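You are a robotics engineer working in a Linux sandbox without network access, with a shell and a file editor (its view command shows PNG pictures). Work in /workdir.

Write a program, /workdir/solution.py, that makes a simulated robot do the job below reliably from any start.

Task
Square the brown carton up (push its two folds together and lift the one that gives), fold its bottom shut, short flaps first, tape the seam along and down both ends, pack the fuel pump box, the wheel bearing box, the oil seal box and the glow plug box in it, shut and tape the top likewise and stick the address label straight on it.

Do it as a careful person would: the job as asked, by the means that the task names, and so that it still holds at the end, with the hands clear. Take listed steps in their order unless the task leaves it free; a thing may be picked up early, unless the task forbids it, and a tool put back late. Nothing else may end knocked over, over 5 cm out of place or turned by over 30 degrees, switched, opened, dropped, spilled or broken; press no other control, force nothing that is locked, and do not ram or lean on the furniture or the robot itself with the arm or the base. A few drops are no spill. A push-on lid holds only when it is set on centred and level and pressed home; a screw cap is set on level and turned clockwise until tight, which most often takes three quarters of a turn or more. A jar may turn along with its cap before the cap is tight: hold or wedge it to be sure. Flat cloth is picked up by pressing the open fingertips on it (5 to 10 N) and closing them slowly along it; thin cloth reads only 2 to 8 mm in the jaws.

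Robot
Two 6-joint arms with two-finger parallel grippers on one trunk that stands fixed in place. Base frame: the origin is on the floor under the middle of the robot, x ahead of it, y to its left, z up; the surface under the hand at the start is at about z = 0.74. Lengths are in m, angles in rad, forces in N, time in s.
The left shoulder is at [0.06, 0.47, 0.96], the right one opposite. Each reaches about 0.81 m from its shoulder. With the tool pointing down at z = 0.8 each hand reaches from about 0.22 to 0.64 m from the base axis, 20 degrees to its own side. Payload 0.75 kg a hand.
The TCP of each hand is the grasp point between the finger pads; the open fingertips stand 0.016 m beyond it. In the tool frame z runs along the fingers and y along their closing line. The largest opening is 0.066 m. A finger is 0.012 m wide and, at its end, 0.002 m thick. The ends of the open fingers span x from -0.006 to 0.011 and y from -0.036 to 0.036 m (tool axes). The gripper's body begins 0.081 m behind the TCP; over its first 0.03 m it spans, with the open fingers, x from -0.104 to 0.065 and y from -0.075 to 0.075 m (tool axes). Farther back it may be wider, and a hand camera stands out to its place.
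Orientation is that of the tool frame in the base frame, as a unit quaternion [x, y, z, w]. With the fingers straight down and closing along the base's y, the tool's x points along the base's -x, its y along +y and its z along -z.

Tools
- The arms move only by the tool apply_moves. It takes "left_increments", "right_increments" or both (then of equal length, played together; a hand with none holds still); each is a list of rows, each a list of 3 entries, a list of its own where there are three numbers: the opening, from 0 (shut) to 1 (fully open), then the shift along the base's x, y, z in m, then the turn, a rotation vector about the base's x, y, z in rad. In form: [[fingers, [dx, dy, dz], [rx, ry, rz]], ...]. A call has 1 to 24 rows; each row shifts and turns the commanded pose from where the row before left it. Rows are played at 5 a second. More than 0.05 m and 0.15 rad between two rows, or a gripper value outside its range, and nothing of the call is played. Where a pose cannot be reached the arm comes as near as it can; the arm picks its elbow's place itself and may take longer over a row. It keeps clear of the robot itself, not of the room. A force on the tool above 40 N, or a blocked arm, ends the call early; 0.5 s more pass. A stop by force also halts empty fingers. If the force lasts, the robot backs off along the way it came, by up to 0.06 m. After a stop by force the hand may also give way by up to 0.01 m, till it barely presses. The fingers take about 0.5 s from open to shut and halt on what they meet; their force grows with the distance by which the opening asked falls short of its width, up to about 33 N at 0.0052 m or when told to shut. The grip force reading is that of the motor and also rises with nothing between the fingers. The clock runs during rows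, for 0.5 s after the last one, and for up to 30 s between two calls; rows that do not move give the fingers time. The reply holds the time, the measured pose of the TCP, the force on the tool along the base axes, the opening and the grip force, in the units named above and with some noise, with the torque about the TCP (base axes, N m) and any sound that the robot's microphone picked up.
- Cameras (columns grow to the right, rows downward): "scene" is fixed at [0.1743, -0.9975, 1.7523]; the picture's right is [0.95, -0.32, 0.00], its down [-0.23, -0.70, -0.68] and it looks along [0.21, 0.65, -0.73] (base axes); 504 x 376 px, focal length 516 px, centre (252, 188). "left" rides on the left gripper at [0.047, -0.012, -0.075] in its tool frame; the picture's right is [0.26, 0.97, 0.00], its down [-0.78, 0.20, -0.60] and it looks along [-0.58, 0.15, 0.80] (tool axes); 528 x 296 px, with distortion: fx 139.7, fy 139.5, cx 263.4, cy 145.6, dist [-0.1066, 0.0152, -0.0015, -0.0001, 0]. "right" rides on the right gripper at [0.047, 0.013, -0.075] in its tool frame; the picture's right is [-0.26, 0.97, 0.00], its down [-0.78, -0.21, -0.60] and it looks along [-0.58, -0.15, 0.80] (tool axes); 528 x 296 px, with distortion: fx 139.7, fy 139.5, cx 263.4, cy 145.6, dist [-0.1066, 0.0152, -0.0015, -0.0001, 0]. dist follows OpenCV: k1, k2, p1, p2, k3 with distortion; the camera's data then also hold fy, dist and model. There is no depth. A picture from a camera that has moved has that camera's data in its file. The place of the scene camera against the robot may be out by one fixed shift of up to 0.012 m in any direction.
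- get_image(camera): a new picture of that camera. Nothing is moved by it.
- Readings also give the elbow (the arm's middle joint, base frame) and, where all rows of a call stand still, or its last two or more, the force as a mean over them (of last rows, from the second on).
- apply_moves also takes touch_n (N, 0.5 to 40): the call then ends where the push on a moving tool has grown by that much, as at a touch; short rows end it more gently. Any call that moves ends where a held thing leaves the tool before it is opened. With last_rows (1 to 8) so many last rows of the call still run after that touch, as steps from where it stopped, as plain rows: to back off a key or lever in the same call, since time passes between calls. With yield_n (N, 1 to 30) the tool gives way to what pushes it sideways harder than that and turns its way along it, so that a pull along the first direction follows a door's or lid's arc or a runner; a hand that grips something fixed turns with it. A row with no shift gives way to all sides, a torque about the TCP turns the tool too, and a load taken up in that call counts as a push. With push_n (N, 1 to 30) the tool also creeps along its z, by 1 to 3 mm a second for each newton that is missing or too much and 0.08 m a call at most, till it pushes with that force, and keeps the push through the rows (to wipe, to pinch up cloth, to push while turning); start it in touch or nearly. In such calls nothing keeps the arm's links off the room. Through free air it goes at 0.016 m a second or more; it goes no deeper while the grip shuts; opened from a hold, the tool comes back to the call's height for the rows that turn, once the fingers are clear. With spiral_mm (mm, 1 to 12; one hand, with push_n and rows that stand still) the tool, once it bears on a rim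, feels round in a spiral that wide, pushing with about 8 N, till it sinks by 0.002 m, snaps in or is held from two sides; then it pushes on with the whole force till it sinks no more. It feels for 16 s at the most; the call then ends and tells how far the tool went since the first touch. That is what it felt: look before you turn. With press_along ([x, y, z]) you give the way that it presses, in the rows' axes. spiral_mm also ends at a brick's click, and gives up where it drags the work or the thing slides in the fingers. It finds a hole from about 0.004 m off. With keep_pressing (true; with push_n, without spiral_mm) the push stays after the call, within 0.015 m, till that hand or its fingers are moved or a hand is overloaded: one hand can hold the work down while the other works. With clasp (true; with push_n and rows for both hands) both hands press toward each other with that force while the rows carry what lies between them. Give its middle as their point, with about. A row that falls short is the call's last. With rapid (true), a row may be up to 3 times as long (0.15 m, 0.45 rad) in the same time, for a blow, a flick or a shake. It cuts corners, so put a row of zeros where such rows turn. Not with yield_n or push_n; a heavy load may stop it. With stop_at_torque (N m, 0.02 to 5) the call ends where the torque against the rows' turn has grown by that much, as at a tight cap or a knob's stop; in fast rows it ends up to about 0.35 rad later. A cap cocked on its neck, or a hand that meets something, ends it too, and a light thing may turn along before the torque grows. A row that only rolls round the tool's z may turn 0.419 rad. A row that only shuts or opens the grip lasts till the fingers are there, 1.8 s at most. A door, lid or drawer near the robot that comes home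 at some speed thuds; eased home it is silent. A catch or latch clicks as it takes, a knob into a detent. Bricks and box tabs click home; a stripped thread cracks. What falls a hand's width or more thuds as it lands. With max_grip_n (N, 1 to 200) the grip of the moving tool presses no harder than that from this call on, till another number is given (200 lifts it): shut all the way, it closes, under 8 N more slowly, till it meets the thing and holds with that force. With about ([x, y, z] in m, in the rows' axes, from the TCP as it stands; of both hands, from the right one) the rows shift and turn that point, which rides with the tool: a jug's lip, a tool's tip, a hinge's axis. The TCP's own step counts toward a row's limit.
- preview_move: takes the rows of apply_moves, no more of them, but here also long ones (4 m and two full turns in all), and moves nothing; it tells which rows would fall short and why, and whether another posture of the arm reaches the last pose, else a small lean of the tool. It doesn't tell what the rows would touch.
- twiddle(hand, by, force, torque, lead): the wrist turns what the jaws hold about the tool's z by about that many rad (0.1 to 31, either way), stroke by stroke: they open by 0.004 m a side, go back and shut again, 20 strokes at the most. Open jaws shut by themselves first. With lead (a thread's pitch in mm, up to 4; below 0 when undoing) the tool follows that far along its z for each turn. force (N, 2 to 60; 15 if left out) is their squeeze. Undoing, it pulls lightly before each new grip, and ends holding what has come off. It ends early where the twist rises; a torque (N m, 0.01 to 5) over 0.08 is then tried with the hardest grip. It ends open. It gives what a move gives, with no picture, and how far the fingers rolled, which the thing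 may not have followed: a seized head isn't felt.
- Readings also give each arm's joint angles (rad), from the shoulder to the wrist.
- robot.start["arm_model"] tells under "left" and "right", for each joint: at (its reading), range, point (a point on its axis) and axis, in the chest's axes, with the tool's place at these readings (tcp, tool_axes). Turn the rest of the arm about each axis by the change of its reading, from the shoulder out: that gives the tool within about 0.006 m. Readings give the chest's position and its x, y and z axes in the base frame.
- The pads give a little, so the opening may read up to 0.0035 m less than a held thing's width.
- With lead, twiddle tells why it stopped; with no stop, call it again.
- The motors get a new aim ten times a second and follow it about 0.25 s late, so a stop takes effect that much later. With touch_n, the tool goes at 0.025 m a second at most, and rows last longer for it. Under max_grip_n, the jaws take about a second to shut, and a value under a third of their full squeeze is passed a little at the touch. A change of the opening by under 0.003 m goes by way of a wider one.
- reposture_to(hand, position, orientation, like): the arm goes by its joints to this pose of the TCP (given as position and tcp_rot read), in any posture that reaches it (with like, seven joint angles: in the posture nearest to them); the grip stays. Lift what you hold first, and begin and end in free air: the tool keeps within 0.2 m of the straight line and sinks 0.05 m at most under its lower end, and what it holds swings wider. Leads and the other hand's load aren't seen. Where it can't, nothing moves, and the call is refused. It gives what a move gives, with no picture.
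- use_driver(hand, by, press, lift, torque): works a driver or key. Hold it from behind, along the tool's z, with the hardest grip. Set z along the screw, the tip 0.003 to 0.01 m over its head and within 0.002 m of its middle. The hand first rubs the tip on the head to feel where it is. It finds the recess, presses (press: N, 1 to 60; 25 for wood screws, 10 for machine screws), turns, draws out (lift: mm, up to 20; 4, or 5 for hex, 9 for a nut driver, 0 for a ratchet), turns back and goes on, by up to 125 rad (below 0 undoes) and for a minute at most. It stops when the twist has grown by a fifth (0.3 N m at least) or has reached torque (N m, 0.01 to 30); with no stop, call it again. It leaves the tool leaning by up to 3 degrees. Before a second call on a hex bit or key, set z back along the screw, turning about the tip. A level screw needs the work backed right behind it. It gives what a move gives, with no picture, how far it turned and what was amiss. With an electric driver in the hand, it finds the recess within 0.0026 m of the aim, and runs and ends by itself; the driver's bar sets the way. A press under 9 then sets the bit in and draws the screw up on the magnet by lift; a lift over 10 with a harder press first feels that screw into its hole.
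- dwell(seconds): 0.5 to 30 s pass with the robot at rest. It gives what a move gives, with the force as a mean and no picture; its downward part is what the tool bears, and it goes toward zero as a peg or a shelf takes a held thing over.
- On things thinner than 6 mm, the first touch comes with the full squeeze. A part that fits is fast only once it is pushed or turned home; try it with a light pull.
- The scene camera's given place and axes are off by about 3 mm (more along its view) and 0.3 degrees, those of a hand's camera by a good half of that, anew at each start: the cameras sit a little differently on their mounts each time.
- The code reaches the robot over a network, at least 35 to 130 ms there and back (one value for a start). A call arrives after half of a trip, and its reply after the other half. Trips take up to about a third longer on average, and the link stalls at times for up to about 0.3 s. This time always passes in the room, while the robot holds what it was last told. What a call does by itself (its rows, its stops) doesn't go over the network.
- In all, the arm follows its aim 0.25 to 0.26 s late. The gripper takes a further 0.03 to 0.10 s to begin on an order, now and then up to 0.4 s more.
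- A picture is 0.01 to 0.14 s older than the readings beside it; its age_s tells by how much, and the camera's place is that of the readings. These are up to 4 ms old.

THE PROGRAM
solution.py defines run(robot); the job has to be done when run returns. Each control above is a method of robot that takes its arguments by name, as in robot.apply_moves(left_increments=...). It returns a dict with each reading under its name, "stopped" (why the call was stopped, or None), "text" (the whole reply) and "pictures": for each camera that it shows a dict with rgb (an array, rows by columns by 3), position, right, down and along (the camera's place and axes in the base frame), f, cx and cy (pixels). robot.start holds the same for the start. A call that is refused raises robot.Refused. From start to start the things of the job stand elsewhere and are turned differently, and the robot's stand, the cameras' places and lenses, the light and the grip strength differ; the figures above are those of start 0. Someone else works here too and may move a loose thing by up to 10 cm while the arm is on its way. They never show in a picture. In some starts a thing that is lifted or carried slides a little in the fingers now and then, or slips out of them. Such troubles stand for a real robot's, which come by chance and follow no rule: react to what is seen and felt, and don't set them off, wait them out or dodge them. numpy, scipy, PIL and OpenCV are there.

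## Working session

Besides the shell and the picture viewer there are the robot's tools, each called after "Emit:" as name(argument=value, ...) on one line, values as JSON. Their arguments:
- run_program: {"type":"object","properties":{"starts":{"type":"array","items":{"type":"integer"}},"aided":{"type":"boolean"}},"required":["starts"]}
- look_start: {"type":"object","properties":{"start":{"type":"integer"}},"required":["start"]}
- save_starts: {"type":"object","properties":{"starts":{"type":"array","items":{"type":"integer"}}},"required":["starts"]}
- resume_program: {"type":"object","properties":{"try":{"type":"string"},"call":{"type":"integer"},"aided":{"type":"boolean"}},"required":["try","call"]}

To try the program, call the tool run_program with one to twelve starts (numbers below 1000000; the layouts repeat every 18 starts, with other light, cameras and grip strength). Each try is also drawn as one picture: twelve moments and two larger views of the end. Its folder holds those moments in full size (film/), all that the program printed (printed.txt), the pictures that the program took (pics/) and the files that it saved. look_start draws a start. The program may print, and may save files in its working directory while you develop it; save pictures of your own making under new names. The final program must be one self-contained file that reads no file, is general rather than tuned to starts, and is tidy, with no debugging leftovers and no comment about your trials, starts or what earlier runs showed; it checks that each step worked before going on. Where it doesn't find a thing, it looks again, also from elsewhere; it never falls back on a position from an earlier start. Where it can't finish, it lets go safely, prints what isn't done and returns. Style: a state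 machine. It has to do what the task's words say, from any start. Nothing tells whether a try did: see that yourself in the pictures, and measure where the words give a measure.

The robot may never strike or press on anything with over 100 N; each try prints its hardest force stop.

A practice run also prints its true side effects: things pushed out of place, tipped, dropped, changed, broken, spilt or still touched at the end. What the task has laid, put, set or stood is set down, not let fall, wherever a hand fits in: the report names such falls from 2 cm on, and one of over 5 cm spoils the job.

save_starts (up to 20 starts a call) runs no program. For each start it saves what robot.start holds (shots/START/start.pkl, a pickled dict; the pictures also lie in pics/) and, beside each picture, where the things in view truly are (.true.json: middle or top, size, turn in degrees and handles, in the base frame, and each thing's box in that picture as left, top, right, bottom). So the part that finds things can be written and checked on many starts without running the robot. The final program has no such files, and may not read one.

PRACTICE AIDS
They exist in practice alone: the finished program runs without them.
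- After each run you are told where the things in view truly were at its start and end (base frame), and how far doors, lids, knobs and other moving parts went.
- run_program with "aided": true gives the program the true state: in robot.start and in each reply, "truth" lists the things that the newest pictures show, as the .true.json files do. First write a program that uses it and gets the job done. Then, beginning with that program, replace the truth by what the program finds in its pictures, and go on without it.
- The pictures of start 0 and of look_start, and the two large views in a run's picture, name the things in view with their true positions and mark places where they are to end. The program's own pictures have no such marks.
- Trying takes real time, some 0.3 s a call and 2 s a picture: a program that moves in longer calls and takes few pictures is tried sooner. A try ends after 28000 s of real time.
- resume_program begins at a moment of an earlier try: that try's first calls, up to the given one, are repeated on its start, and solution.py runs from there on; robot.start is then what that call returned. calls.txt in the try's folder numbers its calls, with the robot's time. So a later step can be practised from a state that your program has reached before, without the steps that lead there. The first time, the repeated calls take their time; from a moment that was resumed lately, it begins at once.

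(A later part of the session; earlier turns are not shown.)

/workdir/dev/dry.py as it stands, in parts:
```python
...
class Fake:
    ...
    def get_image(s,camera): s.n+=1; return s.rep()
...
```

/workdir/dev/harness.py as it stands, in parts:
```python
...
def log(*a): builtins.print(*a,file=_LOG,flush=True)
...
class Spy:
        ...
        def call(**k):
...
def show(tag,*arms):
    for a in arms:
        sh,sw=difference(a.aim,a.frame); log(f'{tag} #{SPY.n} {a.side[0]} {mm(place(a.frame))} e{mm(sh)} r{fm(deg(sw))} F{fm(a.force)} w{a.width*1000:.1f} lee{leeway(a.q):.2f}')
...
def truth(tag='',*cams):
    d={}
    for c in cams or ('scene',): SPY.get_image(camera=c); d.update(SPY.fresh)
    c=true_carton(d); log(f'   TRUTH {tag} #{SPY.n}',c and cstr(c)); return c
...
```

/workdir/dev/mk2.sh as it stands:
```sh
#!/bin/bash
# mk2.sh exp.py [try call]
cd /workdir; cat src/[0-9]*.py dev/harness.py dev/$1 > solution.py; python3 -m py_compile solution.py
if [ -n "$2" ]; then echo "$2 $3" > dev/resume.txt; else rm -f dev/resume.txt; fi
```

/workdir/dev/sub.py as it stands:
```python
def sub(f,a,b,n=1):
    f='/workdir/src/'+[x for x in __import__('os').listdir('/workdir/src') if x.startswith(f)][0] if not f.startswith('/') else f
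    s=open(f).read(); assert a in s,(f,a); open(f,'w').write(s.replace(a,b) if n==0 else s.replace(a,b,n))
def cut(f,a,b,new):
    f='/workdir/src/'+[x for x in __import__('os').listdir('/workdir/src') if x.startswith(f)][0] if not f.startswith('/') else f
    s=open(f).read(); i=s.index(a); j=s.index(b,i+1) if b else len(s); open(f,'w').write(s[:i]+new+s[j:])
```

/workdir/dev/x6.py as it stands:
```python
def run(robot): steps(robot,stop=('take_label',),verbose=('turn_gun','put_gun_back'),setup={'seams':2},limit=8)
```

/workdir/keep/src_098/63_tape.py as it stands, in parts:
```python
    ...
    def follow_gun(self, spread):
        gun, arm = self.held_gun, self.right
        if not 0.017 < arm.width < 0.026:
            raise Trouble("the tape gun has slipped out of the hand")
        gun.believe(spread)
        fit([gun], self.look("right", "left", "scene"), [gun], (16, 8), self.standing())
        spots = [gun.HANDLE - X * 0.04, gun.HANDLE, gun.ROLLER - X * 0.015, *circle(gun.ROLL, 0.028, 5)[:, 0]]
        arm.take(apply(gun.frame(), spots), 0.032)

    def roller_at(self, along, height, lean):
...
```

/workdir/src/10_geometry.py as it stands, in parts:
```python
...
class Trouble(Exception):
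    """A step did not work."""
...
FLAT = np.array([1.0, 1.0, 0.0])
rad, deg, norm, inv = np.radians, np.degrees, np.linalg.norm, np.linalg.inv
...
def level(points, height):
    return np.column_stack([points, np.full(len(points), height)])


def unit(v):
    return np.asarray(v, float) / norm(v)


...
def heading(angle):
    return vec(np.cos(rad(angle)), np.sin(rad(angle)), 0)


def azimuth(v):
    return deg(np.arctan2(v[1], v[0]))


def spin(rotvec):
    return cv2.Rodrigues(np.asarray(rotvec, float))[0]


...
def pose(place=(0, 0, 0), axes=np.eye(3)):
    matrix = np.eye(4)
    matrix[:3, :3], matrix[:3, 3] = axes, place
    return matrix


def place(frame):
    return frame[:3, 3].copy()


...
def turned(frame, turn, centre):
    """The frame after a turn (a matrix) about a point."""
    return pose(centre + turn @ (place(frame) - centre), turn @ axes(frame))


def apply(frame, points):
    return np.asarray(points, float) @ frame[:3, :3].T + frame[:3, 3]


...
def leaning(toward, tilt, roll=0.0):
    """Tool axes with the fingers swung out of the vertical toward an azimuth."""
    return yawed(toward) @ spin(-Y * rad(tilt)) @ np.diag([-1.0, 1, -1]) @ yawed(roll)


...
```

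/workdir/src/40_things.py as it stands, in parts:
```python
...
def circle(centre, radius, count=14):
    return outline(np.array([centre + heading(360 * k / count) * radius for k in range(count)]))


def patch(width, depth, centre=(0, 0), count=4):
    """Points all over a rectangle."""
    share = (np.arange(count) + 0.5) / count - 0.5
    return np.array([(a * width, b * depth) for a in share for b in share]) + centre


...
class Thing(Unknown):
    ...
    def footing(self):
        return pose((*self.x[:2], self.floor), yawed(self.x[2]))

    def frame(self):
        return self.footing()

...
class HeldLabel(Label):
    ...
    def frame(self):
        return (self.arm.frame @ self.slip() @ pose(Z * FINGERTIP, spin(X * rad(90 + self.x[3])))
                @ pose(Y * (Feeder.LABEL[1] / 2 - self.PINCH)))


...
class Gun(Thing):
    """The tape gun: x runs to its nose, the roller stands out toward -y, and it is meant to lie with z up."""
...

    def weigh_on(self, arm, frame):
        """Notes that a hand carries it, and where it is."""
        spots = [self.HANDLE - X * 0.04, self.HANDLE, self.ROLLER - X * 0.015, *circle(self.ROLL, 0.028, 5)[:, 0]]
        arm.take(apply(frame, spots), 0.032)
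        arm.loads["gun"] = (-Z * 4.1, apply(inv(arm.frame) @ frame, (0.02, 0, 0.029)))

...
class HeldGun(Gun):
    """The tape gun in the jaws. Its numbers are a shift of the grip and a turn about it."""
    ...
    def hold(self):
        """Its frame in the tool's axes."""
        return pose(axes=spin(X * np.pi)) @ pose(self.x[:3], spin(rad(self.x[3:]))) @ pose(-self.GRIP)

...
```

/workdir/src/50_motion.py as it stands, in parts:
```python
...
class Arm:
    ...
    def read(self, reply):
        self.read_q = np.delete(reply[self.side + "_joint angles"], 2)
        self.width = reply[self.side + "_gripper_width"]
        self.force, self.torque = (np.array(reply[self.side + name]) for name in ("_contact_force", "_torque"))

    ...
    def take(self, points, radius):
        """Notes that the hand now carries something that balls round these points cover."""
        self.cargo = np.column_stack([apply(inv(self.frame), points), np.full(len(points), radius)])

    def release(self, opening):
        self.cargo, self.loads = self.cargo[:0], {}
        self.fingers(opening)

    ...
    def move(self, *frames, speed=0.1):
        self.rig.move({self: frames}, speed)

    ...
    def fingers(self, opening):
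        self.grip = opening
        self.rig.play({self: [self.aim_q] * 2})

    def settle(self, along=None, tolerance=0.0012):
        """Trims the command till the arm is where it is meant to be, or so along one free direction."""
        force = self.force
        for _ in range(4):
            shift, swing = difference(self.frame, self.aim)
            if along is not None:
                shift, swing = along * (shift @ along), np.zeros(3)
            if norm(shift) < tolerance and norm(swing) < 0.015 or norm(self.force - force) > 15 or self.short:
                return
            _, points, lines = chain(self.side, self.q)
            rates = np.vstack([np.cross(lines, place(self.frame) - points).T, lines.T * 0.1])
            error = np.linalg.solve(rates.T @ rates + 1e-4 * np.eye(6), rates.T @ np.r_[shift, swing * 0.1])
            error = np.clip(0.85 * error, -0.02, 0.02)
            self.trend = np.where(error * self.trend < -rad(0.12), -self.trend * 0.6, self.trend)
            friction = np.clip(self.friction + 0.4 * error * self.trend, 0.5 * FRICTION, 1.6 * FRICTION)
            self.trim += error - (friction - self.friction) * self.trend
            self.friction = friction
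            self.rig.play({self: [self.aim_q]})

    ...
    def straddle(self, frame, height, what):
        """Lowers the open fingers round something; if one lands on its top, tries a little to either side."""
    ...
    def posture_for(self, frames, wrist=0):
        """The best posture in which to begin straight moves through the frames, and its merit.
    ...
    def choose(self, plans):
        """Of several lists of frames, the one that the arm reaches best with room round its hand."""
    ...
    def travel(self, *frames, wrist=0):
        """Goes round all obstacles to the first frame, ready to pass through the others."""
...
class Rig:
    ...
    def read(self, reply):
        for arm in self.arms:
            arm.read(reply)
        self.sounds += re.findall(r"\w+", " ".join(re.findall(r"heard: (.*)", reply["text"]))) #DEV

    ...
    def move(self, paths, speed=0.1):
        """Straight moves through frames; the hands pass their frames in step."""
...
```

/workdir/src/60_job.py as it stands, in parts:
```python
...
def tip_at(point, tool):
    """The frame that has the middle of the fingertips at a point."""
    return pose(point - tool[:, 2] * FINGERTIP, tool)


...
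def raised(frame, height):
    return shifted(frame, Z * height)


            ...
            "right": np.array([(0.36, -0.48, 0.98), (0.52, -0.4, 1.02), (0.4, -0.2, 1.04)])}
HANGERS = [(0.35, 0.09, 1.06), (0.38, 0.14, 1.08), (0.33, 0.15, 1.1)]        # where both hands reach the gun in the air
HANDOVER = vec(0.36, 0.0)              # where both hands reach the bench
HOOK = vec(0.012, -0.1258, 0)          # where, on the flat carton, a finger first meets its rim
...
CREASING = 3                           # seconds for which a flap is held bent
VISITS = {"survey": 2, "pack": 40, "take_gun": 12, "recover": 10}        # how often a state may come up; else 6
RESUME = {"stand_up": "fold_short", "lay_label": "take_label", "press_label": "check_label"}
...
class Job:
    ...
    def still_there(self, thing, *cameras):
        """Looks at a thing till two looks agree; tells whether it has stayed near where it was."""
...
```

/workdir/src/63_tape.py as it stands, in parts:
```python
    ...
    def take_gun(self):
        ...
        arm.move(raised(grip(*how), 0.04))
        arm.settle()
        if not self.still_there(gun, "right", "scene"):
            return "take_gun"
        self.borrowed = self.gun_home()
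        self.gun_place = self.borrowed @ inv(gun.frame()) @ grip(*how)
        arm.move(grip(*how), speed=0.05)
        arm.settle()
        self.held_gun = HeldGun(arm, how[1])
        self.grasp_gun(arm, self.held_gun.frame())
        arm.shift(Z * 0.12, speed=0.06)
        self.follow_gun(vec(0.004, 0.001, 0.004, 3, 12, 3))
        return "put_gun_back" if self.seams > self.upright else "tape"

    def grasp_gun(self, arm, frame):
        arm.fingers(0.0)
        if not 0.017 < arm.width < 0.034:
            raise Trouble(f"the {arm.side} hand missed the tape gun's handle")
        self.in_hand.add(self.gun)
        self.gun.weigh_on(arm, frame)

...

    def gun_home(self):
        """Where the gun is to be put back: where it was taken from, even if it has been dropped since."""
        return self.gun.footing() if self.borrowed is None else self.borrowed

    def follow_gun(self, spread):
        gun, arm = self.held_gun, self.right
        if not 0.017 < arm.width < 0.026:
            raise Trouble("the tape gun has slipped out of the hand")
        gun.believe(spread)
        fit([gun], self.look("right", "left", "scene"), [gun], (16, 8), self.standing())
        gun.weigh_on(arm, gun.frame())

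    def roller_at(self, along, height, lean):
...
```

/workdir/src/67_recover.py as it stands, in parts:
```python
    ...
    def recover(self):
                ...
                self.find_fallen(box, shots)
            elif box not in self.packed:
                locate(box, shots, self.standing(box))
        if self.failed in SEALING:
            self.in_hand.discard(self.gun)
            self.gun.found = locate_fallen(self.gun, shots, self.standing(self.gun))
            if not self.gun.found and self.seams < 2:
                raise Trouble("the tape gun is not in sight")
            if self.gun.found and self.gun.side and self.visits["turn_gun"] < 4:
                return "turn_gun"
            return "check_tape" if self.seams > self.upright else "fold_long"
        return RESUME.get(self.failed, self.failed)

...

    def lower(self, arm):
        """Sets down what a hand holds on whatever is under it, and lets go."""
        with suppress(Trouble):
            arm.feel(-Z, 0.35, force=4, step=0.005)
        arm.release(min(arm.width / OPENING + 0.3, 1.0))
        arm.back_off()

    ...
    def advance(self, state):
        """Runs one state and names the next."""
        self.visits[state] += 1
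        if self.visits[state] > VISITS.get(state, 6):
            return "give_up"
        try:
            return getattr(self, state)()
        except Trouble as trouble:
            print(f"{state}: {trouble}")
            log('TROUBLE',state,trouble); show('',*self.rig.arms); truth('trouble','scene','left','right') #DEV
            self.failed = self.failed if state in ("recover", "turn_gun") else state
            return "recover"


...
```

View /workdir/v/g.png

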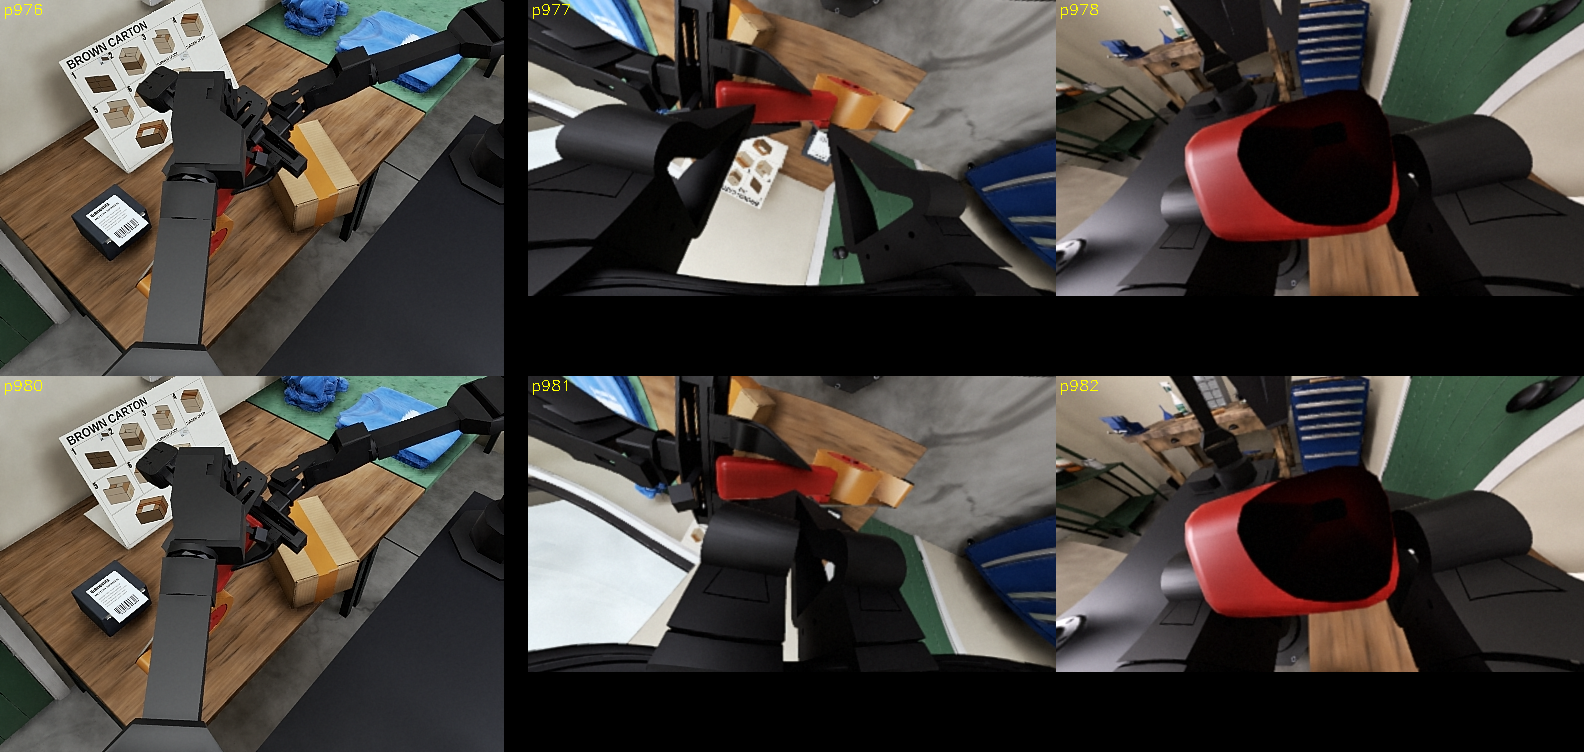

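```bash
cd /workdir; cat > /tmp/e.py <<'E'
exec(open('/workdir/dev/sub.py').read())
cut('40','    def weigh_on(self','    def frame(self):\n        return self.footing() @ self.rest','')
sub('63','''        self.held_gun = HeldGun(arm, how[1])
        self.grasp_gun(arm, self.held_gun.frame())
        arm.shift''','''        self.grasp_gun()
        self.held_gun = HeldGun(arm, how[1])
        arm.loads["gun"] = (-Z * 4.1, apply(self.held_gun.hold(), (0.02, 0, 0.029)))
        arm.shift''')
sub('63','''        gun.weigh_on(arm, gun.frame())
''','''        spots = [gun.HANDLE - X * 0.04, gun.HANDLE, gun.ROLLER - X * 0.015, *circle(gun.ROLL, 0.028, 5)[:, 0]]
        arm.take(apply(gun.frame(), spots), 0.032)
''')
cut('63','    def grasp_gun(self','    def gun_home','''    def grasp_gun(self):
        self.right.fingers(0.0)
        if not 0.017 < self.right.width < 0.026:
            raise Trouble("the right hand missed the tape gun's handle")
        self.in_hand.add(self.gun)

''')
sub('60','HANGERS = [(0.35, 0.09, 1.06), (0.38, 0.14, 1.08), (0.33, 0.15, 1.1)]        # where both hands reach the gun in the air\n','')
sub('60','"recover": 10}        #','"recover": 14}        #')
sub('50','''    def settle(self, along''','''    def squeeze(self, force):
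        """Limits the grip's force from now on."""
        self.rig.call([self], self.rig.robot.apply_moves, max_grip_n=force,
                      **{self.side + "_increments": [[self.grip, [0, 0, 0], [0, 0, 0]]] * 3})

    def settle(self, along''')
sub('67','''            if self.gun.found and self.gun.side and self.visits["turn_gun"] < 4:
                return "turn_gun"
''','''            righting = "turn_gun" if self.gun.side == 180 else "tip_gun"
            if self.gun.found and self.gun.side and self.visits[righting] < 3:
                return righting
''')
sub('67','state in ("recover", "turn_gun")','state in ("recover", "tip_gun", "turn_gun")')
sub('67','''    def lower(self, arm):''','''    def tip_gun(self):
        """Tips a gun that has landed on its edge over to a side where there is room, to its proper one if it can."""
        gun, arm, room = self.gun, self.right, self.room(self.gun)
        top = apply(gun.frame(), Gun.ROLL) + Z * 0.035
        for way in np.outer((-1, 1), gun.frame()[:3, 2]):
            bed = apply(gun.footing(), level(patch(0.34, 0.1, count=8), 0.03)) + way * 0.09
            if room(bed).min() > 0.01 and bed[:, 0].min() > self.edge:
                start, end = arm.choose([[tip_at(top + way * reach, leaning(gun.x[2], tilt, roll))
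                                          for reach in (-0.05, 0.03)] for tilt in (0, 20, 40) for roll in (0, 180)])
                arm.grip = 0.0
                arm.travel(raised(start, 0.07), start, end)
                if self.still_there(gun, "right", "scene"):
                    arm.move(start)
                    arm.settle()
                    arm.move(end, speed=0.03)
                    truth('tipped','scene','right') #DEV
                return "recover"
        raise Trouble("no room to lay the tape gun on its side")

    def turn_gun(self):
        """Lifts an upturned gun by its tail, loosely so that it swivels, and lays it down the other way round."""
        gun, arm, tail, length = self.gun, self.right, Gun.HANDLE - X * 0.04, 0.28

        def arc(frame, roll, *leans):
            """The hand's frames while the gun rests on its nose: for each, the gun's and the hand's tilt."""
            course = unit(frame[:3, 0] * FLAT)
            return [pose(apply(frame, tail) + (course * (1 - np.sin(rad(lean))) + Z * np.cos(rad(lean))) * length,
                         leaning(azimuth(course), tilt, roll)) for lean, tilt in leans]

        def lifting(roll):
            way = arc(gun.frame(), roll, (90, 15), (70, 15), (50, 15), (35, 15))
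            return [raised(way[0], 0.1), *way, raised(way[-1], 0.1)]

        def laying(roll):
            way = arc(self.gun_home(), roll, (35, 15), (15, 50), (30, 50), (45, 45), (60, 40), (75, 35), (89, 30))
            return [raised(way[0], 0.1), raised(way[1], 0.03), *way[1:]]

        roll = max((0, 180), key=lambda roll: min(arm.posture_for(way, 1)[1] for way in (lifting(roll), laying(180 - roll))))
        arm.grip = 0.75
        arm.travel(*lifting(roll), wrist=1)
        if not self.still_there(gun, "right", "scene"):
            return "turn_gun"
        arm.straddle(lifting(roll)[1], 0.04, "the tape gun's handle")
        self.grasp_gun()
        try:
            arm.squeeze(8)
            arm.loads["gun"] = (-Z * 2.5, np.zeros(3))
            arm.move(*lifting(roll)[2:], speed=0.06)
            arm.take([place(arm.frame) - Z * 0.12, place(arm.frame) - Z * 0.22], 0.07)
            gunpose('hung') #DEV
            arm.travel(*laying(180 - roll))
            gunpose('there') #DEV
            arm.move(*laying(180 - roll)[1:3], speed=0.05)
            gunpose('nose') #DEV
            arm.move(*laying(180 - roll)[3:], speed=0.05)
            gunpose('laid') #DEV
        finally:
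            arm.squeeze(200)
        arm.release(0.75)
        return "recover"

    def lower(self, arm):''')
E
python3 /tmp/e.py; cat >> dev/harness.py <<'E'
def gunpose(tag):
    d={}
    for c in ('scene','right'): SPY.get_image(camera=c); d.update(SPY.fresh)
    t=d.get('red tape gun'); show('   GUN '+tag,SPY.rig.right)
    if t: v=np.array(t['centre'])-t['handles'][0]; log('      ',t['centre'],t['yaw'],'tilt',t.get('tilt'),'handle',t['handles'][0],'lean %.0f'%deg(np.arccos(-unit(v)[2])))
E
echo "def run(robot): steps(robot,stop=('take_label',),verbose=('turn_gun','tip_gun'),setup={'seams':2},limit=8)" > dev/x6.py; dev/mk2.sh x6.py 099_start16 950; sed -i "s/limit=8)/limit=8,skip='tip_gun')/" dev/x6.py; dev/mk2.sh x6.py 099_start16 950
```

```text
(no output)
```

Emit:
resume_program(try="099_start16", call=950, aided=true)

```text
start 16: the program ran to its end; ended at 1465 s after 126 calls; force stops 0; side effects: none; picture: runs/100_start16/film.png
truly, at the start (base frame, m): brown carton middle [0.475, -0.077, 0.742], turned -90.0 degrees; fuel pump box middle [0.494, 0.179, 0.76], turned -130.0 degrees; brown carton inside top [0.43, -0.077, 0.818], turned -90.0 degrees; wheel bearing box middle [0.329, 0.095, 0.752], turned 90.0 degrees; oil seal box middle [0.417, 0.077, 0.756], turned -160.0 degrees; glow plug box middle [0.358, 0.207, 0.754], turned -109.0 degrees; address label middle [0.61, 0.183, 0.815], turned -90.0 degrees; brown carton front bottom flap middle [0.386, -0.077, 0.742], turned to 0.0 degrees (shut 90.0, open 0.0); brown carton left bottom flap middle [0.39, -0.042, 0.748], turned to 0.0 degrees (shut 90.0, open 0.0); brown carton back bottom flap middle [0.386, -0.227, 0.751], turned to 0.0 degrees (shut 90.0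, open 0.0); brown carton left wall middle [0.475, -0.042, 0.748], turned to 2.0 degrees (shut 90.0, open 0.0); brown carton back wall middle [0.475, -0.227, 0.751], turned to 178.0 degrees (shut 90.0, open 0.0); label feeder middle [0.636, 0.183, 0.777], turned -90.0 degrees; brown carton left top flap middle [0.56, -0.042, 0.748], turned to 0.0 degrees (shut 90.0, open 0.0); brown carton front top flap middle [0.564, -0.077, 0.742], turned to 0.0 degrees (shut 90.0, open 0.0); brown carton back top flap middle [0.564, -0.227, 0.751], turned to 0.0 degrees (shut 90.0, open 0.0)
truly, at the end (base frame, m): brown carton middle [0.432, -0.129, 0.792], turned -29.0 degrees; address label middle [0.61, 0.183, 0.815], turned -90.0 degrees; brown carton left top flap middle [0.334, -0.161, 0.839], turned to 89.8 degrees (shut 90.0, open 0.0); brown carton left wall middle [0.3, -0.145, 0.792], turned to 87.5 degrees (shut 90.0, open 0.0); brown carton front top flap middle [0.413, -0.163, 0.843], turned to 89.9 degrees (shut 90.0, open 0.0); brown carton back top flap middle [0.382, -0.234, 0.843], turned to 90.1 degrees (shut 90.0, open 0.0); brown carton back wall middle [0.364, -0.267, 0.792], turned to 92.5 degrees (shut 90.0, open 0.0); brown carton front bottom flap middle [0.414, -0.163, 0.742], turned to 90.0 degrees (shut 90.0, open 0.0); red tape gun middle [0.399, -0.489, 0.786], turned 104.0 degrees
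truly, parts that move: brown carton front bottom flap turns from 90 (shut) to 0 (open) degrees: 0 at the start, 0 to 90 on the way, 90 at the end; brown carton left bottom flap turns from 90 (shut) to 0 (open) degrees: 0 at the start, 0 to 0 on the way, 0 at the end; brown carton back bottom flap turns from 90 (shut) to 0 (open) degrees: 0 at the start, 0 to 0 on the way, 0 at the end; brown carton left wall turns from 90 (shut) to 0 (open) degrees: 2 at the start, 2 to 87.5 on the way, 87.5 at the end; brown carton back wall turns from 90 (shut) to 0 (open) degrees: 178 at the start, 92.5 to 178 on the way, 92.5 at the end; brown carton left top flap turns from 90 (shut) to 0 (open) degrees: 0 at the start, 0 to 89.8 on the way, 89.8 at the end; brown carton front top flap turns from 90 (shut) to 0 (open) degrees: 0 at the start, 0 to 89.9 on the way, 89.9 at the end; brown carton back top flap turns from 90 (shut) to 0 (open) degrees: 0 at the start, 0 to 90.1 on the way, 90.1 at the end
Not done: put the tape gun back
```

```bash
cd /workdir; cut -c1-190 runs/100_start16/log.txt
```

```text
    travel:1019 #951 r (610,-631,918) e(-2,-3,-2) r(0,0,-1) F(-5,2,-1) w0.0 lee0.57
  again #953 tape gun moved 1 q0.54 at(562,-596)27 err(-9,0,-1)
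    move:1021 #954 r (612,-632,849) e(-0,-4,-1) r(-0,-0,-1) F(1,-1,0) w0.0 lee0.49
    settle:1022 #958 r (615,-628,851) e(3,-1,2) r(-0,-1,-0) F(3,0,-1) w0.0 lee0.49
    move:1023 #959 r (578,-559,854) e(2,-3,5) r(-0,-1,-0) F(4,-2,0) w0.0 lee0.68
   TRUTH tipped #961 o(398,-198,792) az-29 w(-0.00,0.00,-1.00) th88 U(0,0,0,0) L(90,90,90,0)
=== recover at call 961 t=1292 cpu=1
  follow #990 no truth
  follow #990 no truth
   carton [77.94162062 85.89678962 74.78647513 81.89254187] 0.47 o(391,-195,792) az150 w(0.00,0.00,1.00) th94 U(78,87,64,86) L(90,90,90,90)
   fallen tape gun 0 0.74 0.29 (562,-596) 26.604303246810503
   fallen tape gun 90 0.74 0.51 (524,-538) 51.79510695119139
   fallen tape gun 180 0.74 0.33 (524,-538) 51.79510695119139
   fallen tape gun -90 0.74 0.34 (524,-539) 51.01052912325113
=== tip_gun at call 990 t=1330 cpu=9
    travel:1019 #991 r (585,-543,919) e(-1,-3,-2) r(-0,0,-0) F(-5,0,-0) w0.0 lee0.55
  again #993 tape gun moved 3 q0.52 at(527,-539)52 err(-6,0,-1)
  again #995 tape gun moved 0 q0.53 at(527,-539)52 err(-6,0,-1)
    move:1021 #996 r (586,-546,850) e(0,-6,-0) r(-0,-0,-0) F(0,0,1) w0.0 lee0.49
    settle:1022 #999 r (586,-540,851) e(0,0,0) r(-0,0,0) F(-0,1,-2) w0.0 lee0.49
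    move:1023 #1000 r (526,-491,851) e(3,-1,1) r(-0,-0,0) F(5,-1,-1) w0.0 lee0.71
   TRUTH tipped #1002 o(398,-198,792) az-29 w(0.00,0.00,-1.00) th88 U(0,0,0,0) L(90,90,90,90)
=== recover at call 1002 t=1349 cpu=10
  follow #1031 no truth
  follow #1031 no truth
   carton [78.21218814 86.83254118 63.75583387 86.31882426] 0.47 o(391,-195,792) az150 w(0.00,0.00,1.00) th94 U(78,87,75,89) L(90,90,90,90)
   fallen tape gun 0 0.74 0.23 (527,-539) 52.23171785744673
   fallen tape gun 90 0.74 0.49 (463,-505) 77.69688826484517
   fallen tape gun 180 0.74 0.27 (463,-505) 77.69688826484517
   fallen tape gun -90 0.74 0.36 (464,-505) 76.94823836141002
=== tip_gun at call 1031 t=1386 cpu=19
    travel:1019 #1032 r (520,-481,920) e(-0,-1,-1) r(-0,-0,-0) F(-4,0,0) w0.0 lee0.81
  again #1034 tape gun moved 3 q0.49 at(466,-506)78 err(-6,-0,-0)
  again #1036 tape gun moved 0 q0.50 at(466,-506)78 err(-6,-0,-0)
    move:1021 #1037 r (520,-480,850) e(0,-0,-0) r(0,-0,0) F(0,0,3) w0.0 lee0.72
    settle:1022 #1037 r (520,-480,850) e(0,-0,-0) r(0,-0,0) F(0,0,3) w0.0 lee0.72
    move:1023 #1038 r (444,-464,850) e(2,-1,-1) r(-0,0,-0) F(4,0,-1) w0.0 lee0.93
   TRUTH tipped #1040 o(398,-198,792) az-29 w(0.00,-0.00,-1.00) th88 U(90,0,0,0) L(90,90,90,90)
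=== recover at call 1040 t=1405 cpu=21
  follow #1069 no truth
  follow #1069 no truth
   carton [78.26303325 86.5682052  75.17849196 88.77367382] 0.45 o(390,-195,792) az150 w(0.00,0.00,1.00) th92 U(78,86,77,83) L(90,90,90,90)
   fallen tape gun 0 0.74 0.25 (466,-506) 77.691501285908
   fallen tape gun 90 0.74 0.48 (393,-489) 102.69481720476679
   fallen tape gun 180 0.74 0.24 (393,-489) 102.69481720476679
   fallen tape gun -90 0.74 0.39 (394,-487) 103.0056511903726
=== check_tape at call 1069 t=1442 cpu=31
  follow #1076 o(398,-198,792) az151 w(-0.00,-0.00,1.00) th92 U(90,90,90,90) L(90,0,0,0) | q0.41 e(-6,2,0) r(-0,0,-0) th-2 U(0,0,-0,0)
   tape #################################################################
=== take_label at call 1076 t=1465 cpu=31
sounds {'thud', 'rip', 'snap'}
```

```bash
cd /workdir; cat > /tmp/e.py <<'E'
exec(open('/workdir/dev/sub.py').read())
sub('63','if not 0.017 < self.right.width < 0.026:','if not 0.017 < self.right.width < 0.035:')
cut('67','    def tip_gun(self):','    def turn_gun','''    def tip_gun(self):
        """Rolls a gun that has landed on its edge over to a side where there is room, to its proper one if it can."""
        gun, arm = self.gun, self.right

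        def rolling(sense, tilt, roll):
            start = pose(apply(gun.frame(), Gun.HANDLE) + Z * 0.005, leaning(gun.x[2], tilt, roll))
            end = raised(turned(start, spin(heading(gun.x[2]) * rad(-55 * sense)), place(start)), 0.025)
            return [raised(start, 0.12), start, raised(start, 0.015), end, end @ pose(Z * -0.06)]

        proper, room = np.sign(gun.side), self.room(gun)
        for sense in (proper, -proper):
            bed = apply(gun.footing(), level(patch(0.34, 0.12, (0, 0.08 * sense), 8), 0.03))
            how = max(product([sense], (10, 30), (0, 180)), key=lambda how: arm.posture_for(rolling(*how), 1)[1])
            if room(bed).min() > 0.01 and bed[:, 0].min() > self.edge and arm.posture_for(rolling(*how), 1)[1] > 1:
                break
        else:
            raise Trouble("no room to lay the tape gun on its side")
        arm.grip = 0.85
        arm.travel(*rolling(*how), wrist=1)
        if not self.still_there(gun, "right", "scene"):
            return "tip_gun"
        arm.straddle(rolling(*how)[1], 0.04, "the tape gun's handle")
        self.grasp_gun()
        arm.move(*rolling(*how)[2:4], speed=0.05)
        gunpose('rolled') #DEV
        arm.release(0.7)
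        arm.move(rolling(*how)[4], speed=0.04)
        gunpose('free') #DEV
        return "recover"

''')
E
python3 /tmp/e.py;  dev/mk2.sh x6.py 099_start16 950
```

```text
(no output)
```

Emit:
resume_program(try="099_start16", call=950, aided=true)

```text
start 16: the program ran to its end; ended at 1426 s after 100 calls; force stops 0; side effects: none; picture: runs/101_start16/film.png
truly, at the start (base frame, m): brown carton middle [0.475, -0.077, 0.742], turned -90.0 degrees; fuel pump box middle [0.494, 0.179, 0.76], turned -130.0 degrees; brown carton inside top [0.43, -0.077, 0.818], turned -90.0 degrees; wheel bearing box middle [0.329, 0.095, 0.752], turned 90.0 degrees; oil seal box middle [0.417, 0.077, 0.756], turned -160.0 degrees; glow plug box middle [0.358, 0.207, 0.754], turned -109.0 degrees; address label middle [0.61, 0.183, 0.815], turned -90.0 degrees; brown carton front bottom flap middle [0.386, -0.077, 0.742], turned to 0.0 degrees (shut 90.0, open 0.0); brown carton left bottom flap middle [0.39, -0.042, 0.748], turned to 0.0 degrees (shut 90.0, open 0.0); brown carton back bottom flap middle [0.386, -0.227, 0.751], turned to 0.0 degrees (shut 90.0, open 0.0); brown carton left wall middle [0.475, -0.042, 0.748], turned to 2.0 degrees (shut 90.0, open 0.0); brown carton back wall middle [0.475, -0.227, 0.751], turned to 178.0 degrees (shut 90.0, open 0.0); label feeder middle [0.636, 0.183, 0.777], turned -90.0 degrees; brown carton left top flap middle [0.56, -0.042, 0.748], turned to 0.0 degrees (shut 90.0, open 0.0); brown carton front top flap middle [0.564, -0.077, 0.742], turned to 0.0 degrees (shut 90.0, open 0.0); brown carton back top flap middle [0.564, -0.227, 0.751], turned to 0.0 degrees (shut 90.0, open 0.0)
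truly, at the end (base frame, m): brown carton middle [0.432, -0.129, 0.792], turned -29.0 degrees; brown carton inside top [0.395, -0.197, 0.748], turned -29.0 degrees; address label middle [0.61, 0.183, 0.815], turned -90.0 degrees; brown carton left top flap middle [0.334, -0.161, 0.839], turned to 89.8 degrees (shut 90.0, open 0.0); brown carton left wall middle [0.3, -0.145, 0.792], turned to 87.5 degrees (shut 90.0, open 0.0); brown carton front top flap middle [0.413, -0.163, 0.843], turned to 89.9 degrees (shut 90.0, open 0.0); brown carton back top flap middle [0.382, -0.234, 0.843], turned to 90.1 degrees (shut 90.0, open 0.0)
truly, parts that move: brown carton front bottom flap turns from 90 (shut) to 0 (open) degrees: 0 at the start, 0 to 0 on the way, 0 at the end; brown carton left bottom flap turns from 90 (shut) to 0 (open) degrees: 0 at the start, 0 to 0 on the way, 0 at the end; brown carton back bottom flap turns from 90 (shut) to 0 (open) degrees: 0 at the start, 0 to 90 on the way, 90 at the end; brown carton left wall turns from 90 (shut) to 0 (open) degrees: 2 at the start, 2 to 87.5 on the way, 87.5 at the end; brown carton back wall turns from 90 (shut) to 0 (open) degrees: 178 at the start, 92.5 to 178 on the way, 92.5 at the end; brown carton left top flap turns from 90 (shut) to 0 (open) degrees: 0 at the start, 0 to 89.8 on the way, 89.8 at the end; brown carton front top flap turns from 90 (shut) to 0 (open) degrees: 0 at the start, 0 to 89.9 on the way, 89.9 at the end; brown carton back top flap turns from 90 (shut) to 0 (open) degrees: 0 at the start, 0 to 90.1 on the way, 90.1 at the end
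```

```bash
cd /workdir; cut -c1-170 runs/101_start16/log.txt
```

```text
    travel:1027 #951 r (485,-635,883) e(-2,-1,-1) r(-0,0,-0) F(-3,2,-0) w56.0 lee0.84
  again #953 tape gun moved 2 q0.57 at(564,-595)27 err(-7,1,-1)
  again #955 tape gun moved 0 q0.57 at(564,-595)27 err(-7,1,-1)
    move:-296 #956 r (489,-635,803) e(0,-2,-0) r(-0,0,-0) F(-0,-1,2) w56.0 lee0.69
    settle:-295 #960 r (490,-633,804) e(1,0,0) r(0,0,-0) F(2,-1,-1) w56.0 lee0.69
    move:-294 #961 r (491,-632,765) e(2,1,1) r(-0,-1,-0) F(1,0,0) w56.0 lee0.61
   straddle the tape gun's handle 0 1.4
    settle:-291 #965 r (490,-633,763) e(1,0,-0) r(-0,-0,-0) F(0,-0,0) w56.0 lee0.60
    fingers:431 #966 r (490,-633,763) e(0,0,-0) r(0,-0,-0) F(1,-0,3) w33.6 lee0.60
    move:1032 #967 r (486,-632,786) e(-3,1,-3) r(-0,1,-0) F(0,0,-1) w33.6 lee0.64
   GUN rolled #969 r (486,-632,786) e(-3,1,-3) r(-0,1,-0) F(0,0,-1) w33.6 lee0.64
       [0.56, -0.577, 0.793] 30.0 tilt 35 handle [0.486, -0.636, 0.781] lean 97
    release:1034 #970 r (486,-632,785) e(-4,1,-3) r(-0,1,0) F(0,0,-0) w46.8 lee0.64
    move:1035 #971 r (454,-596,820) e(-4,-1,-2) r(-0,1,-1) F(3,-0,-4) w46.8 lee0.77
   GUN free #973 r (454,-596,820) e(-4,-1,-2) r(-0,1,-1) F(3,-0,-4) w46.8 lee0.77
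       [0.535, -0.544, 0.79] 21.0 tilt 19 handle [0.457, -0.592, 0.815] lean 75
=== recover at call 973 t=1305 cpu=2
  follow #1002 no truth
  follow #1002 no truth
   carton [77.94162062 85.89678962 74.78647513 81.89254187] 0.46 o(391,-195,792) az150 w(0.00,0.00,1.00) th94 U(78,87,64,86) L(90,90,90,90)
   fallen tape gun 0 0.74 0.59 (472,-589) 18.03226640579246
   fallen tape gun 90 0.74 0.33 (472,-589) 18.03226640579246
   fallen tape gun 180 0.74 0.35 (483,-599) 38.03724437922882
   fallen tape gun -90 0.74 0.34 (476,-575) 34.05939178535106
=== check_tape at call 1002 t=1344 cpu=10
  follow #1009 o(398,-198,792) az151 w(-0.00,0.00,1.00) th92 U(90,90,90,90) L(0,0,0,0) | q0.40 e(-5,2,0) r(0,0,-1) th+2 U(0,0,-0,0)
   tape #################################################################
=== take_gun at call 1009 t=1366 cpu=11
  again #1013 tape gun moved 7 q0.55 at(479,-590)18 err(-4,1,1)
  again #1015 tape gun moved 0 q0.55 at(479,-590)18 err(-4,1,1)
  again #1021 tape gun moved 1 q0.46 at(479,-591)18 err(-4,0,1)
  follow_gun #1031 x(2,-0,2)(1,44,1) truth-est centre(-4,-1,-3) handle(-3,-2,-1) tilt3 roller in carton(-409,230,37) o(398,-198,792)
=== put_gun_back at call 1031 t=1388 cpu=14
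  again #1041 tape gun moved 2 q0.58 at(520,-495)11 err(-4,1,1)
=== check_tape at call 1041 t=1399 cpu=15
  follow #1050 o(398,-198,792) az151 w(-0.00,0.00,1.00) th92 U(90,90,90,90) L(0,0,0,0) | q0.40 e(-5,2,0) r(0,0,-1) th+2 U(0,0,-0,0)
   tape #################################################################
=== take_label at call 1050 t=1426 cpu=16
sounds {'rip', 'snap', 'thud'}
```

```bash
cd /workdir; cat > /tmp/e.py <<'E'
exec(open('/workdir/dev/sub.py').read())
sub('67','        arm.release(0.7)\n','        arm.release(1.0)\n')
sub('67','place(start)), 0.025)','place(start)), 0.021)')
E
python3 /tmp/e.py; echo "def run(robot): steps(robot,stop=('turn_over',),verbose=('turn_gun','tip_gun'),limit=12)" > dev/x6.py; dev/mk2.sh x6.py 097_start23 236
```

```text
(no output)
```

Emit:
resume_program(try="097_start23", call=236, aided=true)

```text
start 23: the program ran to its end; ended at 749 s after 312 calls; force stops 0; side effects: sp gun is still touched; picture: runs/102_start23/film.png
truly, at the start (base frame, m): fuel pump box middle [0.428, 0.136, 0.76], turned -9.0 degrees; brown carton inside top [0.38, -0.227, 0.818], turned -90.0 degrees; wheel bearing box middle [0.529, -0.08, 0.752], turned -93.0 degrees; oil seal box middle [0.429, -0.041, 0.756], turned -59.0 degrees; glow plug box middle [0.442, 0.051, 0.754], turned 169.0 degrees; address label middle [0.56, 0.033, 0.815], turned -90.0 degrees; brown carton back bottom flap middle [0.336, -0.377, 0.751], turned to 0.0 degrees (shut 90.0, open 0.0); brown carton back wall middle [0.425, -0.377, 0.751], turned to 178.0 degrees (shut 90.0, open 0.0); brown carton front bottom flap middle [0.336, -0.227, 0.742], turned to 0.0 degrees (shut 90.0, open 0.0); brown carton right bottom flap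 middle [0.34, -0.412, 0.744], turned to -0.0 degrees (shut 90.0, open 0.0); brown carton left bottom flap middle [0.34, -0.192, 0.748], turned to 0.0 degrees (shut 90.0, open 0.0); brown carton right wall middle [0.425, -0.412, 0.744], turned to 2.0 degrees (shut 90.0, open 0.0); brown carton left wall middle [0.425, -0.192, 0.748], turned to 2.0 degrees (shut 90.0, open 0.0); label feeder middle [0.586, 0.033, 0.777], turned -90.0 degrees; brown carton back top flap middle [0.514, -0.377, 0.751], turned to 0.0 degrees (shut 90.0, open 0.0); brown carton front top flap middle [0.514, -0.227, 0.742], turned to 0.0 degrees (shut 90.0, open 0.0)
truly, at the end (base frame, m): brown carton middle [0.419, -0.117, 0.866], turned 144.0 degrees; fuel pump box middle [0.428, 0.136, 0.76], turned -9.0 degrees; brown carton inside top [0.374, -0.179, 0.911], turned 144.0 degrees; glow plug box middle [0.442, 0.051, 0.754], turned 169.0 degrees; address label middle [0.56, 0.033, 0.815], turned -90.0 degrees; red tape gun middle [0.542, -0.648, 0.893], turned 94.0 degrees; folded blue t-shirt middle [0.459, -0.997, 0.769], turned -89.0 degrees; folded blue t-shirt middle [0.476, -0.992, 0.749], turned -91.0 degrees; blue t-shirt middle [0.797, -0.97, 0.784], its own corners (two of the hem, then the upper outer ends) [[0.703, -0.979, 0.745], [0.807, -0.951, 0.742], [0.716, -1.1, 0.752], [0.727, -0.911, 0.741]], the middle of its top edge [0.908, -1.003, 0.745], 12% lying open; label feeder middle [0.586, 0.033, 0.777], turned -90.0 degrees; brown carton right wall middle [0.281, -0.111, 0.866], turned to 87.7 degrees (shut 90.0, open 0.0); brown carton right bottom flap middle [0.311, -0.135, 0.913], turned to 89.7 degrees (shut 90.0, open 0.0); brown carton front bottom flap middle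 [0.397, -0.148, 0.917], turned to 89.9 degrees (shut 90.0, open 0.0)
truly, parts that move: brown carton back bottom flap turns from 90 (shut) to 0 (open) degrees: 0 at the start, -24.9 to 90.3 on the way, 90 at the end; brown carton back wall turns from 90 (shut) to 0 (open) degrees: 178 at the start, 45 to 178 on the way, 92.3 at the end; brown carton front bottom flap turns from 90 (shut) to 0 (open) degrees: 0 at the start, -5.1 to 90.4 on the way, 89.9 at the end; brown carton right bottom flap turns from 90 (shut) to 0 (open) degrees: -0 at the start, -0 to 113.3 on the way, 89.7 at the end; brown carton left bottom flap turns from 90 (shut) to 0 (open) degrees: 0 at the start, 0 to 114.4 on the way, 89.7 at the end; brown carton right wall turns from 90 (shut) to 0 (open) degrees: 2 at the start, 2 to 135 on the way, 87.7 at the end; brown carton left wall turns from 90 (shut) to 0 (open) degrees: 2 at the start, 2 to 135 on the way, 87.7 at the end; brown carton back top flap turns from 90 (shut) to 0 (open) degrees: 0 at the start, -2.3 to 4.6 on the way, 1.3 at the end
put_gun_back: a move was cut short (stopped in row 1 (right hand): the held thing left the tool; the commanded pose is now the measured one)
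```

```bash
cd /workdir; cut -c1-170 runs/102_start23/log.txt
```

```text
  follow #267 no truth
  follow #267 no truth
   carton [88.80038567 88.60577791 88.91357639 88.97579981] 0.48 o(369,-172,866) az143 w(0.00,0.00,1.00) th87 U(70,87,52,92) L(0,0,0,0)
  follow #267 no truth
  follow #267 no truth
   carton [50. 80. 50. 80.] 0.51 o(369,-172,866) az143 w(0.00,0.00,1.00) th87 U(52,88,52,92) L(0,0,0,0)
  follow #267 no truth
  follow #267 no truth
   carton [50. 80. 50. 80.] 0.50 o(369,-172,866) az143 w(0.00,0.00,1.00) th87 U(52,88,52,87) L(0,0,0,0)
   fallen tape gun 0 0.74 0.25 (458,-642) 10.333504291833536
   fallen tape gun 90 0.74 0.28 (458,-642) 10.333504291833536
   fallen tape gun 180 0.74 0.53 (426,-643) 40.99956965200717
   fallen tape gun -90 0.74 0.28 (426,-643) 40.99956965200717
=== turn_gun at call 267 t=375 cpu=12
    travel:1059 #269 r (319,-713,856) e(-1,-0,-2) r(0,-0,-0) F(1,-0,0) w50.1 lee0.92
  again #271 tape gun moved 1 q0.56 at(426,-644)41 err(-7,-2,-0)
    move:-296 #272 r (320,-714,797) e(0,-0,-1) r(0,-0,-0) F(1,-1,1) w50.1 lee0.75
    settle:-295 #276 r (319,-713,799) e(-1,0,1) r(0,-0,-0) F(-0,-2,-2) w50.1 lee0.75
    move:-294 #277 r (321,-714,759) e(1,-1,1) r(-0,-0,-0) F(0,2,1) w50.1 lee0.64
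   straddle the tape gun's handle 0 0.7
    settle:-291 #280 r (320,-713,758) e(0,1,-0) r(0,-0,-0) F(-0,1,1) w50.1 lee0.65
    fingers:431 #281 r (320,-712,758) e(0,1,-0) r(0,-0,-0) F(-0,-0,2) w21.8 lee0.65
    move:1067 #284 r (409,-632,1089) e(-1,3,2) r(-0,0,1) F(-2,2,-6) w22.0 lee0.62
   GUN hung #286 r (409,-632,1089) e(-1,3,2) r(-0,0,1) F(-2,2,-6) w22.0 lee0.62
       [0.424, -0.645, 0.948] -140.0 tilt 83 handle [0.421, -0.625, 1.041] lean 12
    travel:1070 #288 r (430,-660,1095) e(-1,1,-4) r(0,1,-0) F(-3,3,-6) w22.4 lee0.55
   GUN there #290 r (430,-660,1095) e(-1,1,-4) r(0,1,-0) F(-3,3,-6) w22.4 lee0.55
       [0.429, -0.649, 0.947] 22.0 tilt 84 handle [0.431, -0.666, 1.041] lean 10
    move:1072 #291 r (499,-605,1042) e(0,-2,3) r(-0,-0,-0) F(0,-1,2) w22.0 lee0.98
   GUN nose #293 r (499,-605,1042) e(0,-2,3) r(-0,-0,-0) F(0,-1,2) w22.0 lee0.98
       [0.508, -0.583, 0.893] 33.0 tilt 81 handle [0.506, -0.604, 0.985] lean 13
    move:1074 #295 r (340,-742,778) e(-2,-2,4) r(0,-0,-1) F(-2,0,9) w24.7 lee0.68
   GUN laid #297 r (340,-742,778) e(-2,-2,4) r(0,-0,-1) F(-2,0,9) w24.7 lee0.68
       [0.457, -0.655, 0.773] 31.0 tilt 6 handle [0.385, -0.717, 0.763] lean 96
    release:1078 #299 r (340,-740,772) e(-1,-0,-2) r(-0,0,-0) F(1,0,1) w49.9 lee0.67
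=== recover at call 299 t=440 cpu=13
  follow #328 no truth
  follow #328 no truth
   carton [52.34811378 87.64335515 51.97586978 92.14485296] 0.52 o(369,-171,866) az143 w(0.00,0.00,1.00) th88 U(52,89,53,90) L(0,0,0,0)
  follow #328 no truth
  follow #328 no truth
   carton [50. 80. 50. 80.] 0.52 o(369,-171,866) az143 w(0.00,0.00,1.00) th88 U(52,89,53,88) L(0,0,0,0)
  follow #328 no truth
  follow #328 no truth
   carton [50. 80. 50. 80.] 0.52 o(369,-171,866) az143 w(0.00,0.00,1.00) th88 U(52,89,53,88) L(0,0,0,0)
   fallen tape gun 0 0.74 0.61 (438,-644) 37.80677004815209
   fallen tape gun 90 0.74 0.29 (438,-644) 37.80677004815209
   fallen tape gun 180 0.74 0.31 (438,-644) 37.80677004815209
   fallen tape gun -90 0.74 0.28 (438,-644) 37.80677004815209
=== fold_long at call 328 t=475 cpu=24
   down? left the first long flap (2,-0,-4)
  follow #354 o(371,-179,866) az144 w(-0.00,-0.00,1.00) th87 U(90,90,53,90) L(-1,1,4,-1) | q0.55 e(-2,-2,0) r(-0,0,0) th-0 U(-1,0,0,0)
=== shut at call 354 t=516 cpu=25
   down? right the second long flap (1,1,1)
   down? left the seam (-2,-2,-0)
  follow #390 o(370,-181,866) az144 w(-0.00,0.00,1.00) th88 U(90,90,90,90) L(-1,1,4,-1) | q0.46 e(-1,-2,0) r(0,0,1) th-0 U(-0,-2,-1,-1)
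=== take_gun at call 390 t=559 cpu=25
  again #393 tape gun moved 1 q0.60 at(439,-643)38 err(-6,-0,0)
  again #398 tape gun moved 0 q0.58 at(439,-644)38 err(-6,-1,0)
  follow_gun #408 x(-2,1,-1)(0,43,0) truth-est centre(-5,-3,1) handle(-4,-3,2) tilt1 roller in carton(-419,206,-33) o(370,-181,866)
=== tape at call 408 t=578 cpu=27
  follow_gun #413 x(-1,0,-2)(1,43,0) truth-est centre(-3,-2,1) handle(-4,-1,1) tilt90 roller in carton(-164,-4,-46) o(370,-181,866)
   GUN on wall #426  carton(-126,-3,-57) o(370,-181,866) T0.80 w21.8 0 set()
   GUN on top #443  carton(-84,-10,11) o(369,-182,866) T-0.41 w21.7 3 {'rip'}
   GUN half #446  carton(11,-9,11) o(369,-181,866) T0.01 w21.7 6 {'rip'}
   GUN end #461  carton(93,-8,13) o(370,-181,866) T0.37 w21.7 8 {'rip'}
   GUN past #465  carton(140,-1,-7) o(370,-181,866) T-0.34 w21.7 8 {'rip'}
   GUN near wall #470  carton(123,-8,-18) o(370,-181,866) T-0.91 w21.8 9 {'rip'}
   GUN down #473  carton(123,-10,-72) o(370,-181,866) T-0.87 w22.0 10 {'rip'}
      NOTE #474 heard: snap
   GUN cut #476  carton(133,-8,-61) o(370,-181,866) T-0.89 w22.4 10 {'rip', 'snap'}
=== put_gun_back at call 484 t=656 cpu=30
      NOTE #487 heard: thud
      NOTE #488 stopped in row 1 (right hand): the held thing left the tool; the commanded pose is now the measured one
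TROUBLE put_gun_back a move was cut short (stopped in row 1 (right hand): the held thing left the tool; the commanded pose is now the measured one)
 #488 l (358,271,1029) e(-2,1,-1) r(0,0,-0) F(-1,1,-1) w0.0 lee0.92
 #488 r (427,-638,1054) e(0,0,0) r(0,0,0) F(-0,0,-1) w0.0 lee0.92
   TRUTH trouble #491 o(372,-177,866) az144 w(-0.00,-0.00,1.00) th88 U(90,90,90,90) L(-1,1,4,-1)
=== recover at call 491 t=667 cpu=31
  follow #521 no truth
  follow #521 no truth
   carton [89.04720871 87.7286892  88.97869755 89.25771008] 0.47 o(368,-179,866) az144 w(0.00,0.00,1.00) th87 U(83,78,72,87) L(0,0,0,0)
   fallen tape gun 0 0.74 0.60 (529,-653) 103.46816897900548
   fallen tape gun 90 0.74 0.29 (529,-653) 103.46816897900548
   fallen tape gun 180 0.74 0.30 (529,-653) 103.46816897900548
   fallen tape gun -90 0.74 0.32 (529,-653) 103.46816897900548
=== check_tape at call 521 t=705 cpu=41
  follow #528 o(372,-177,866) az144 w(-0.00,-0.00,1.00) th88 U(90,90,90,90) L(1,1,1,-1) | q0.40 e(-3,-1,0) r(-0,0,-0) th+0 U(0,0,0,0)
   tape #################################################################
=== take_gun at call 528 t=728 cpu=42
  again #532 tape gun moved 3 q0.58 at(530,-651)104 err(-5,-1,0)
  again #534 tape gun moved 0 q0.59 at(531,-652)104 err(-4,-2,0)
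  again #541 tape gun moved 0 q0.56 at(531,-652)104 err(-4,-2,0)
  follow_gun #548 x(-2,1,1)(1,24,1) truth-est centre(-3,-3,0) handle(-2,-2,0) tilt1 roller in carton(-361,137,-26) o(371,-177,866)
=== put_gun_back at call 548 t=749 cpu=46
sounds {'rip', 'snap', 'thud'}
```

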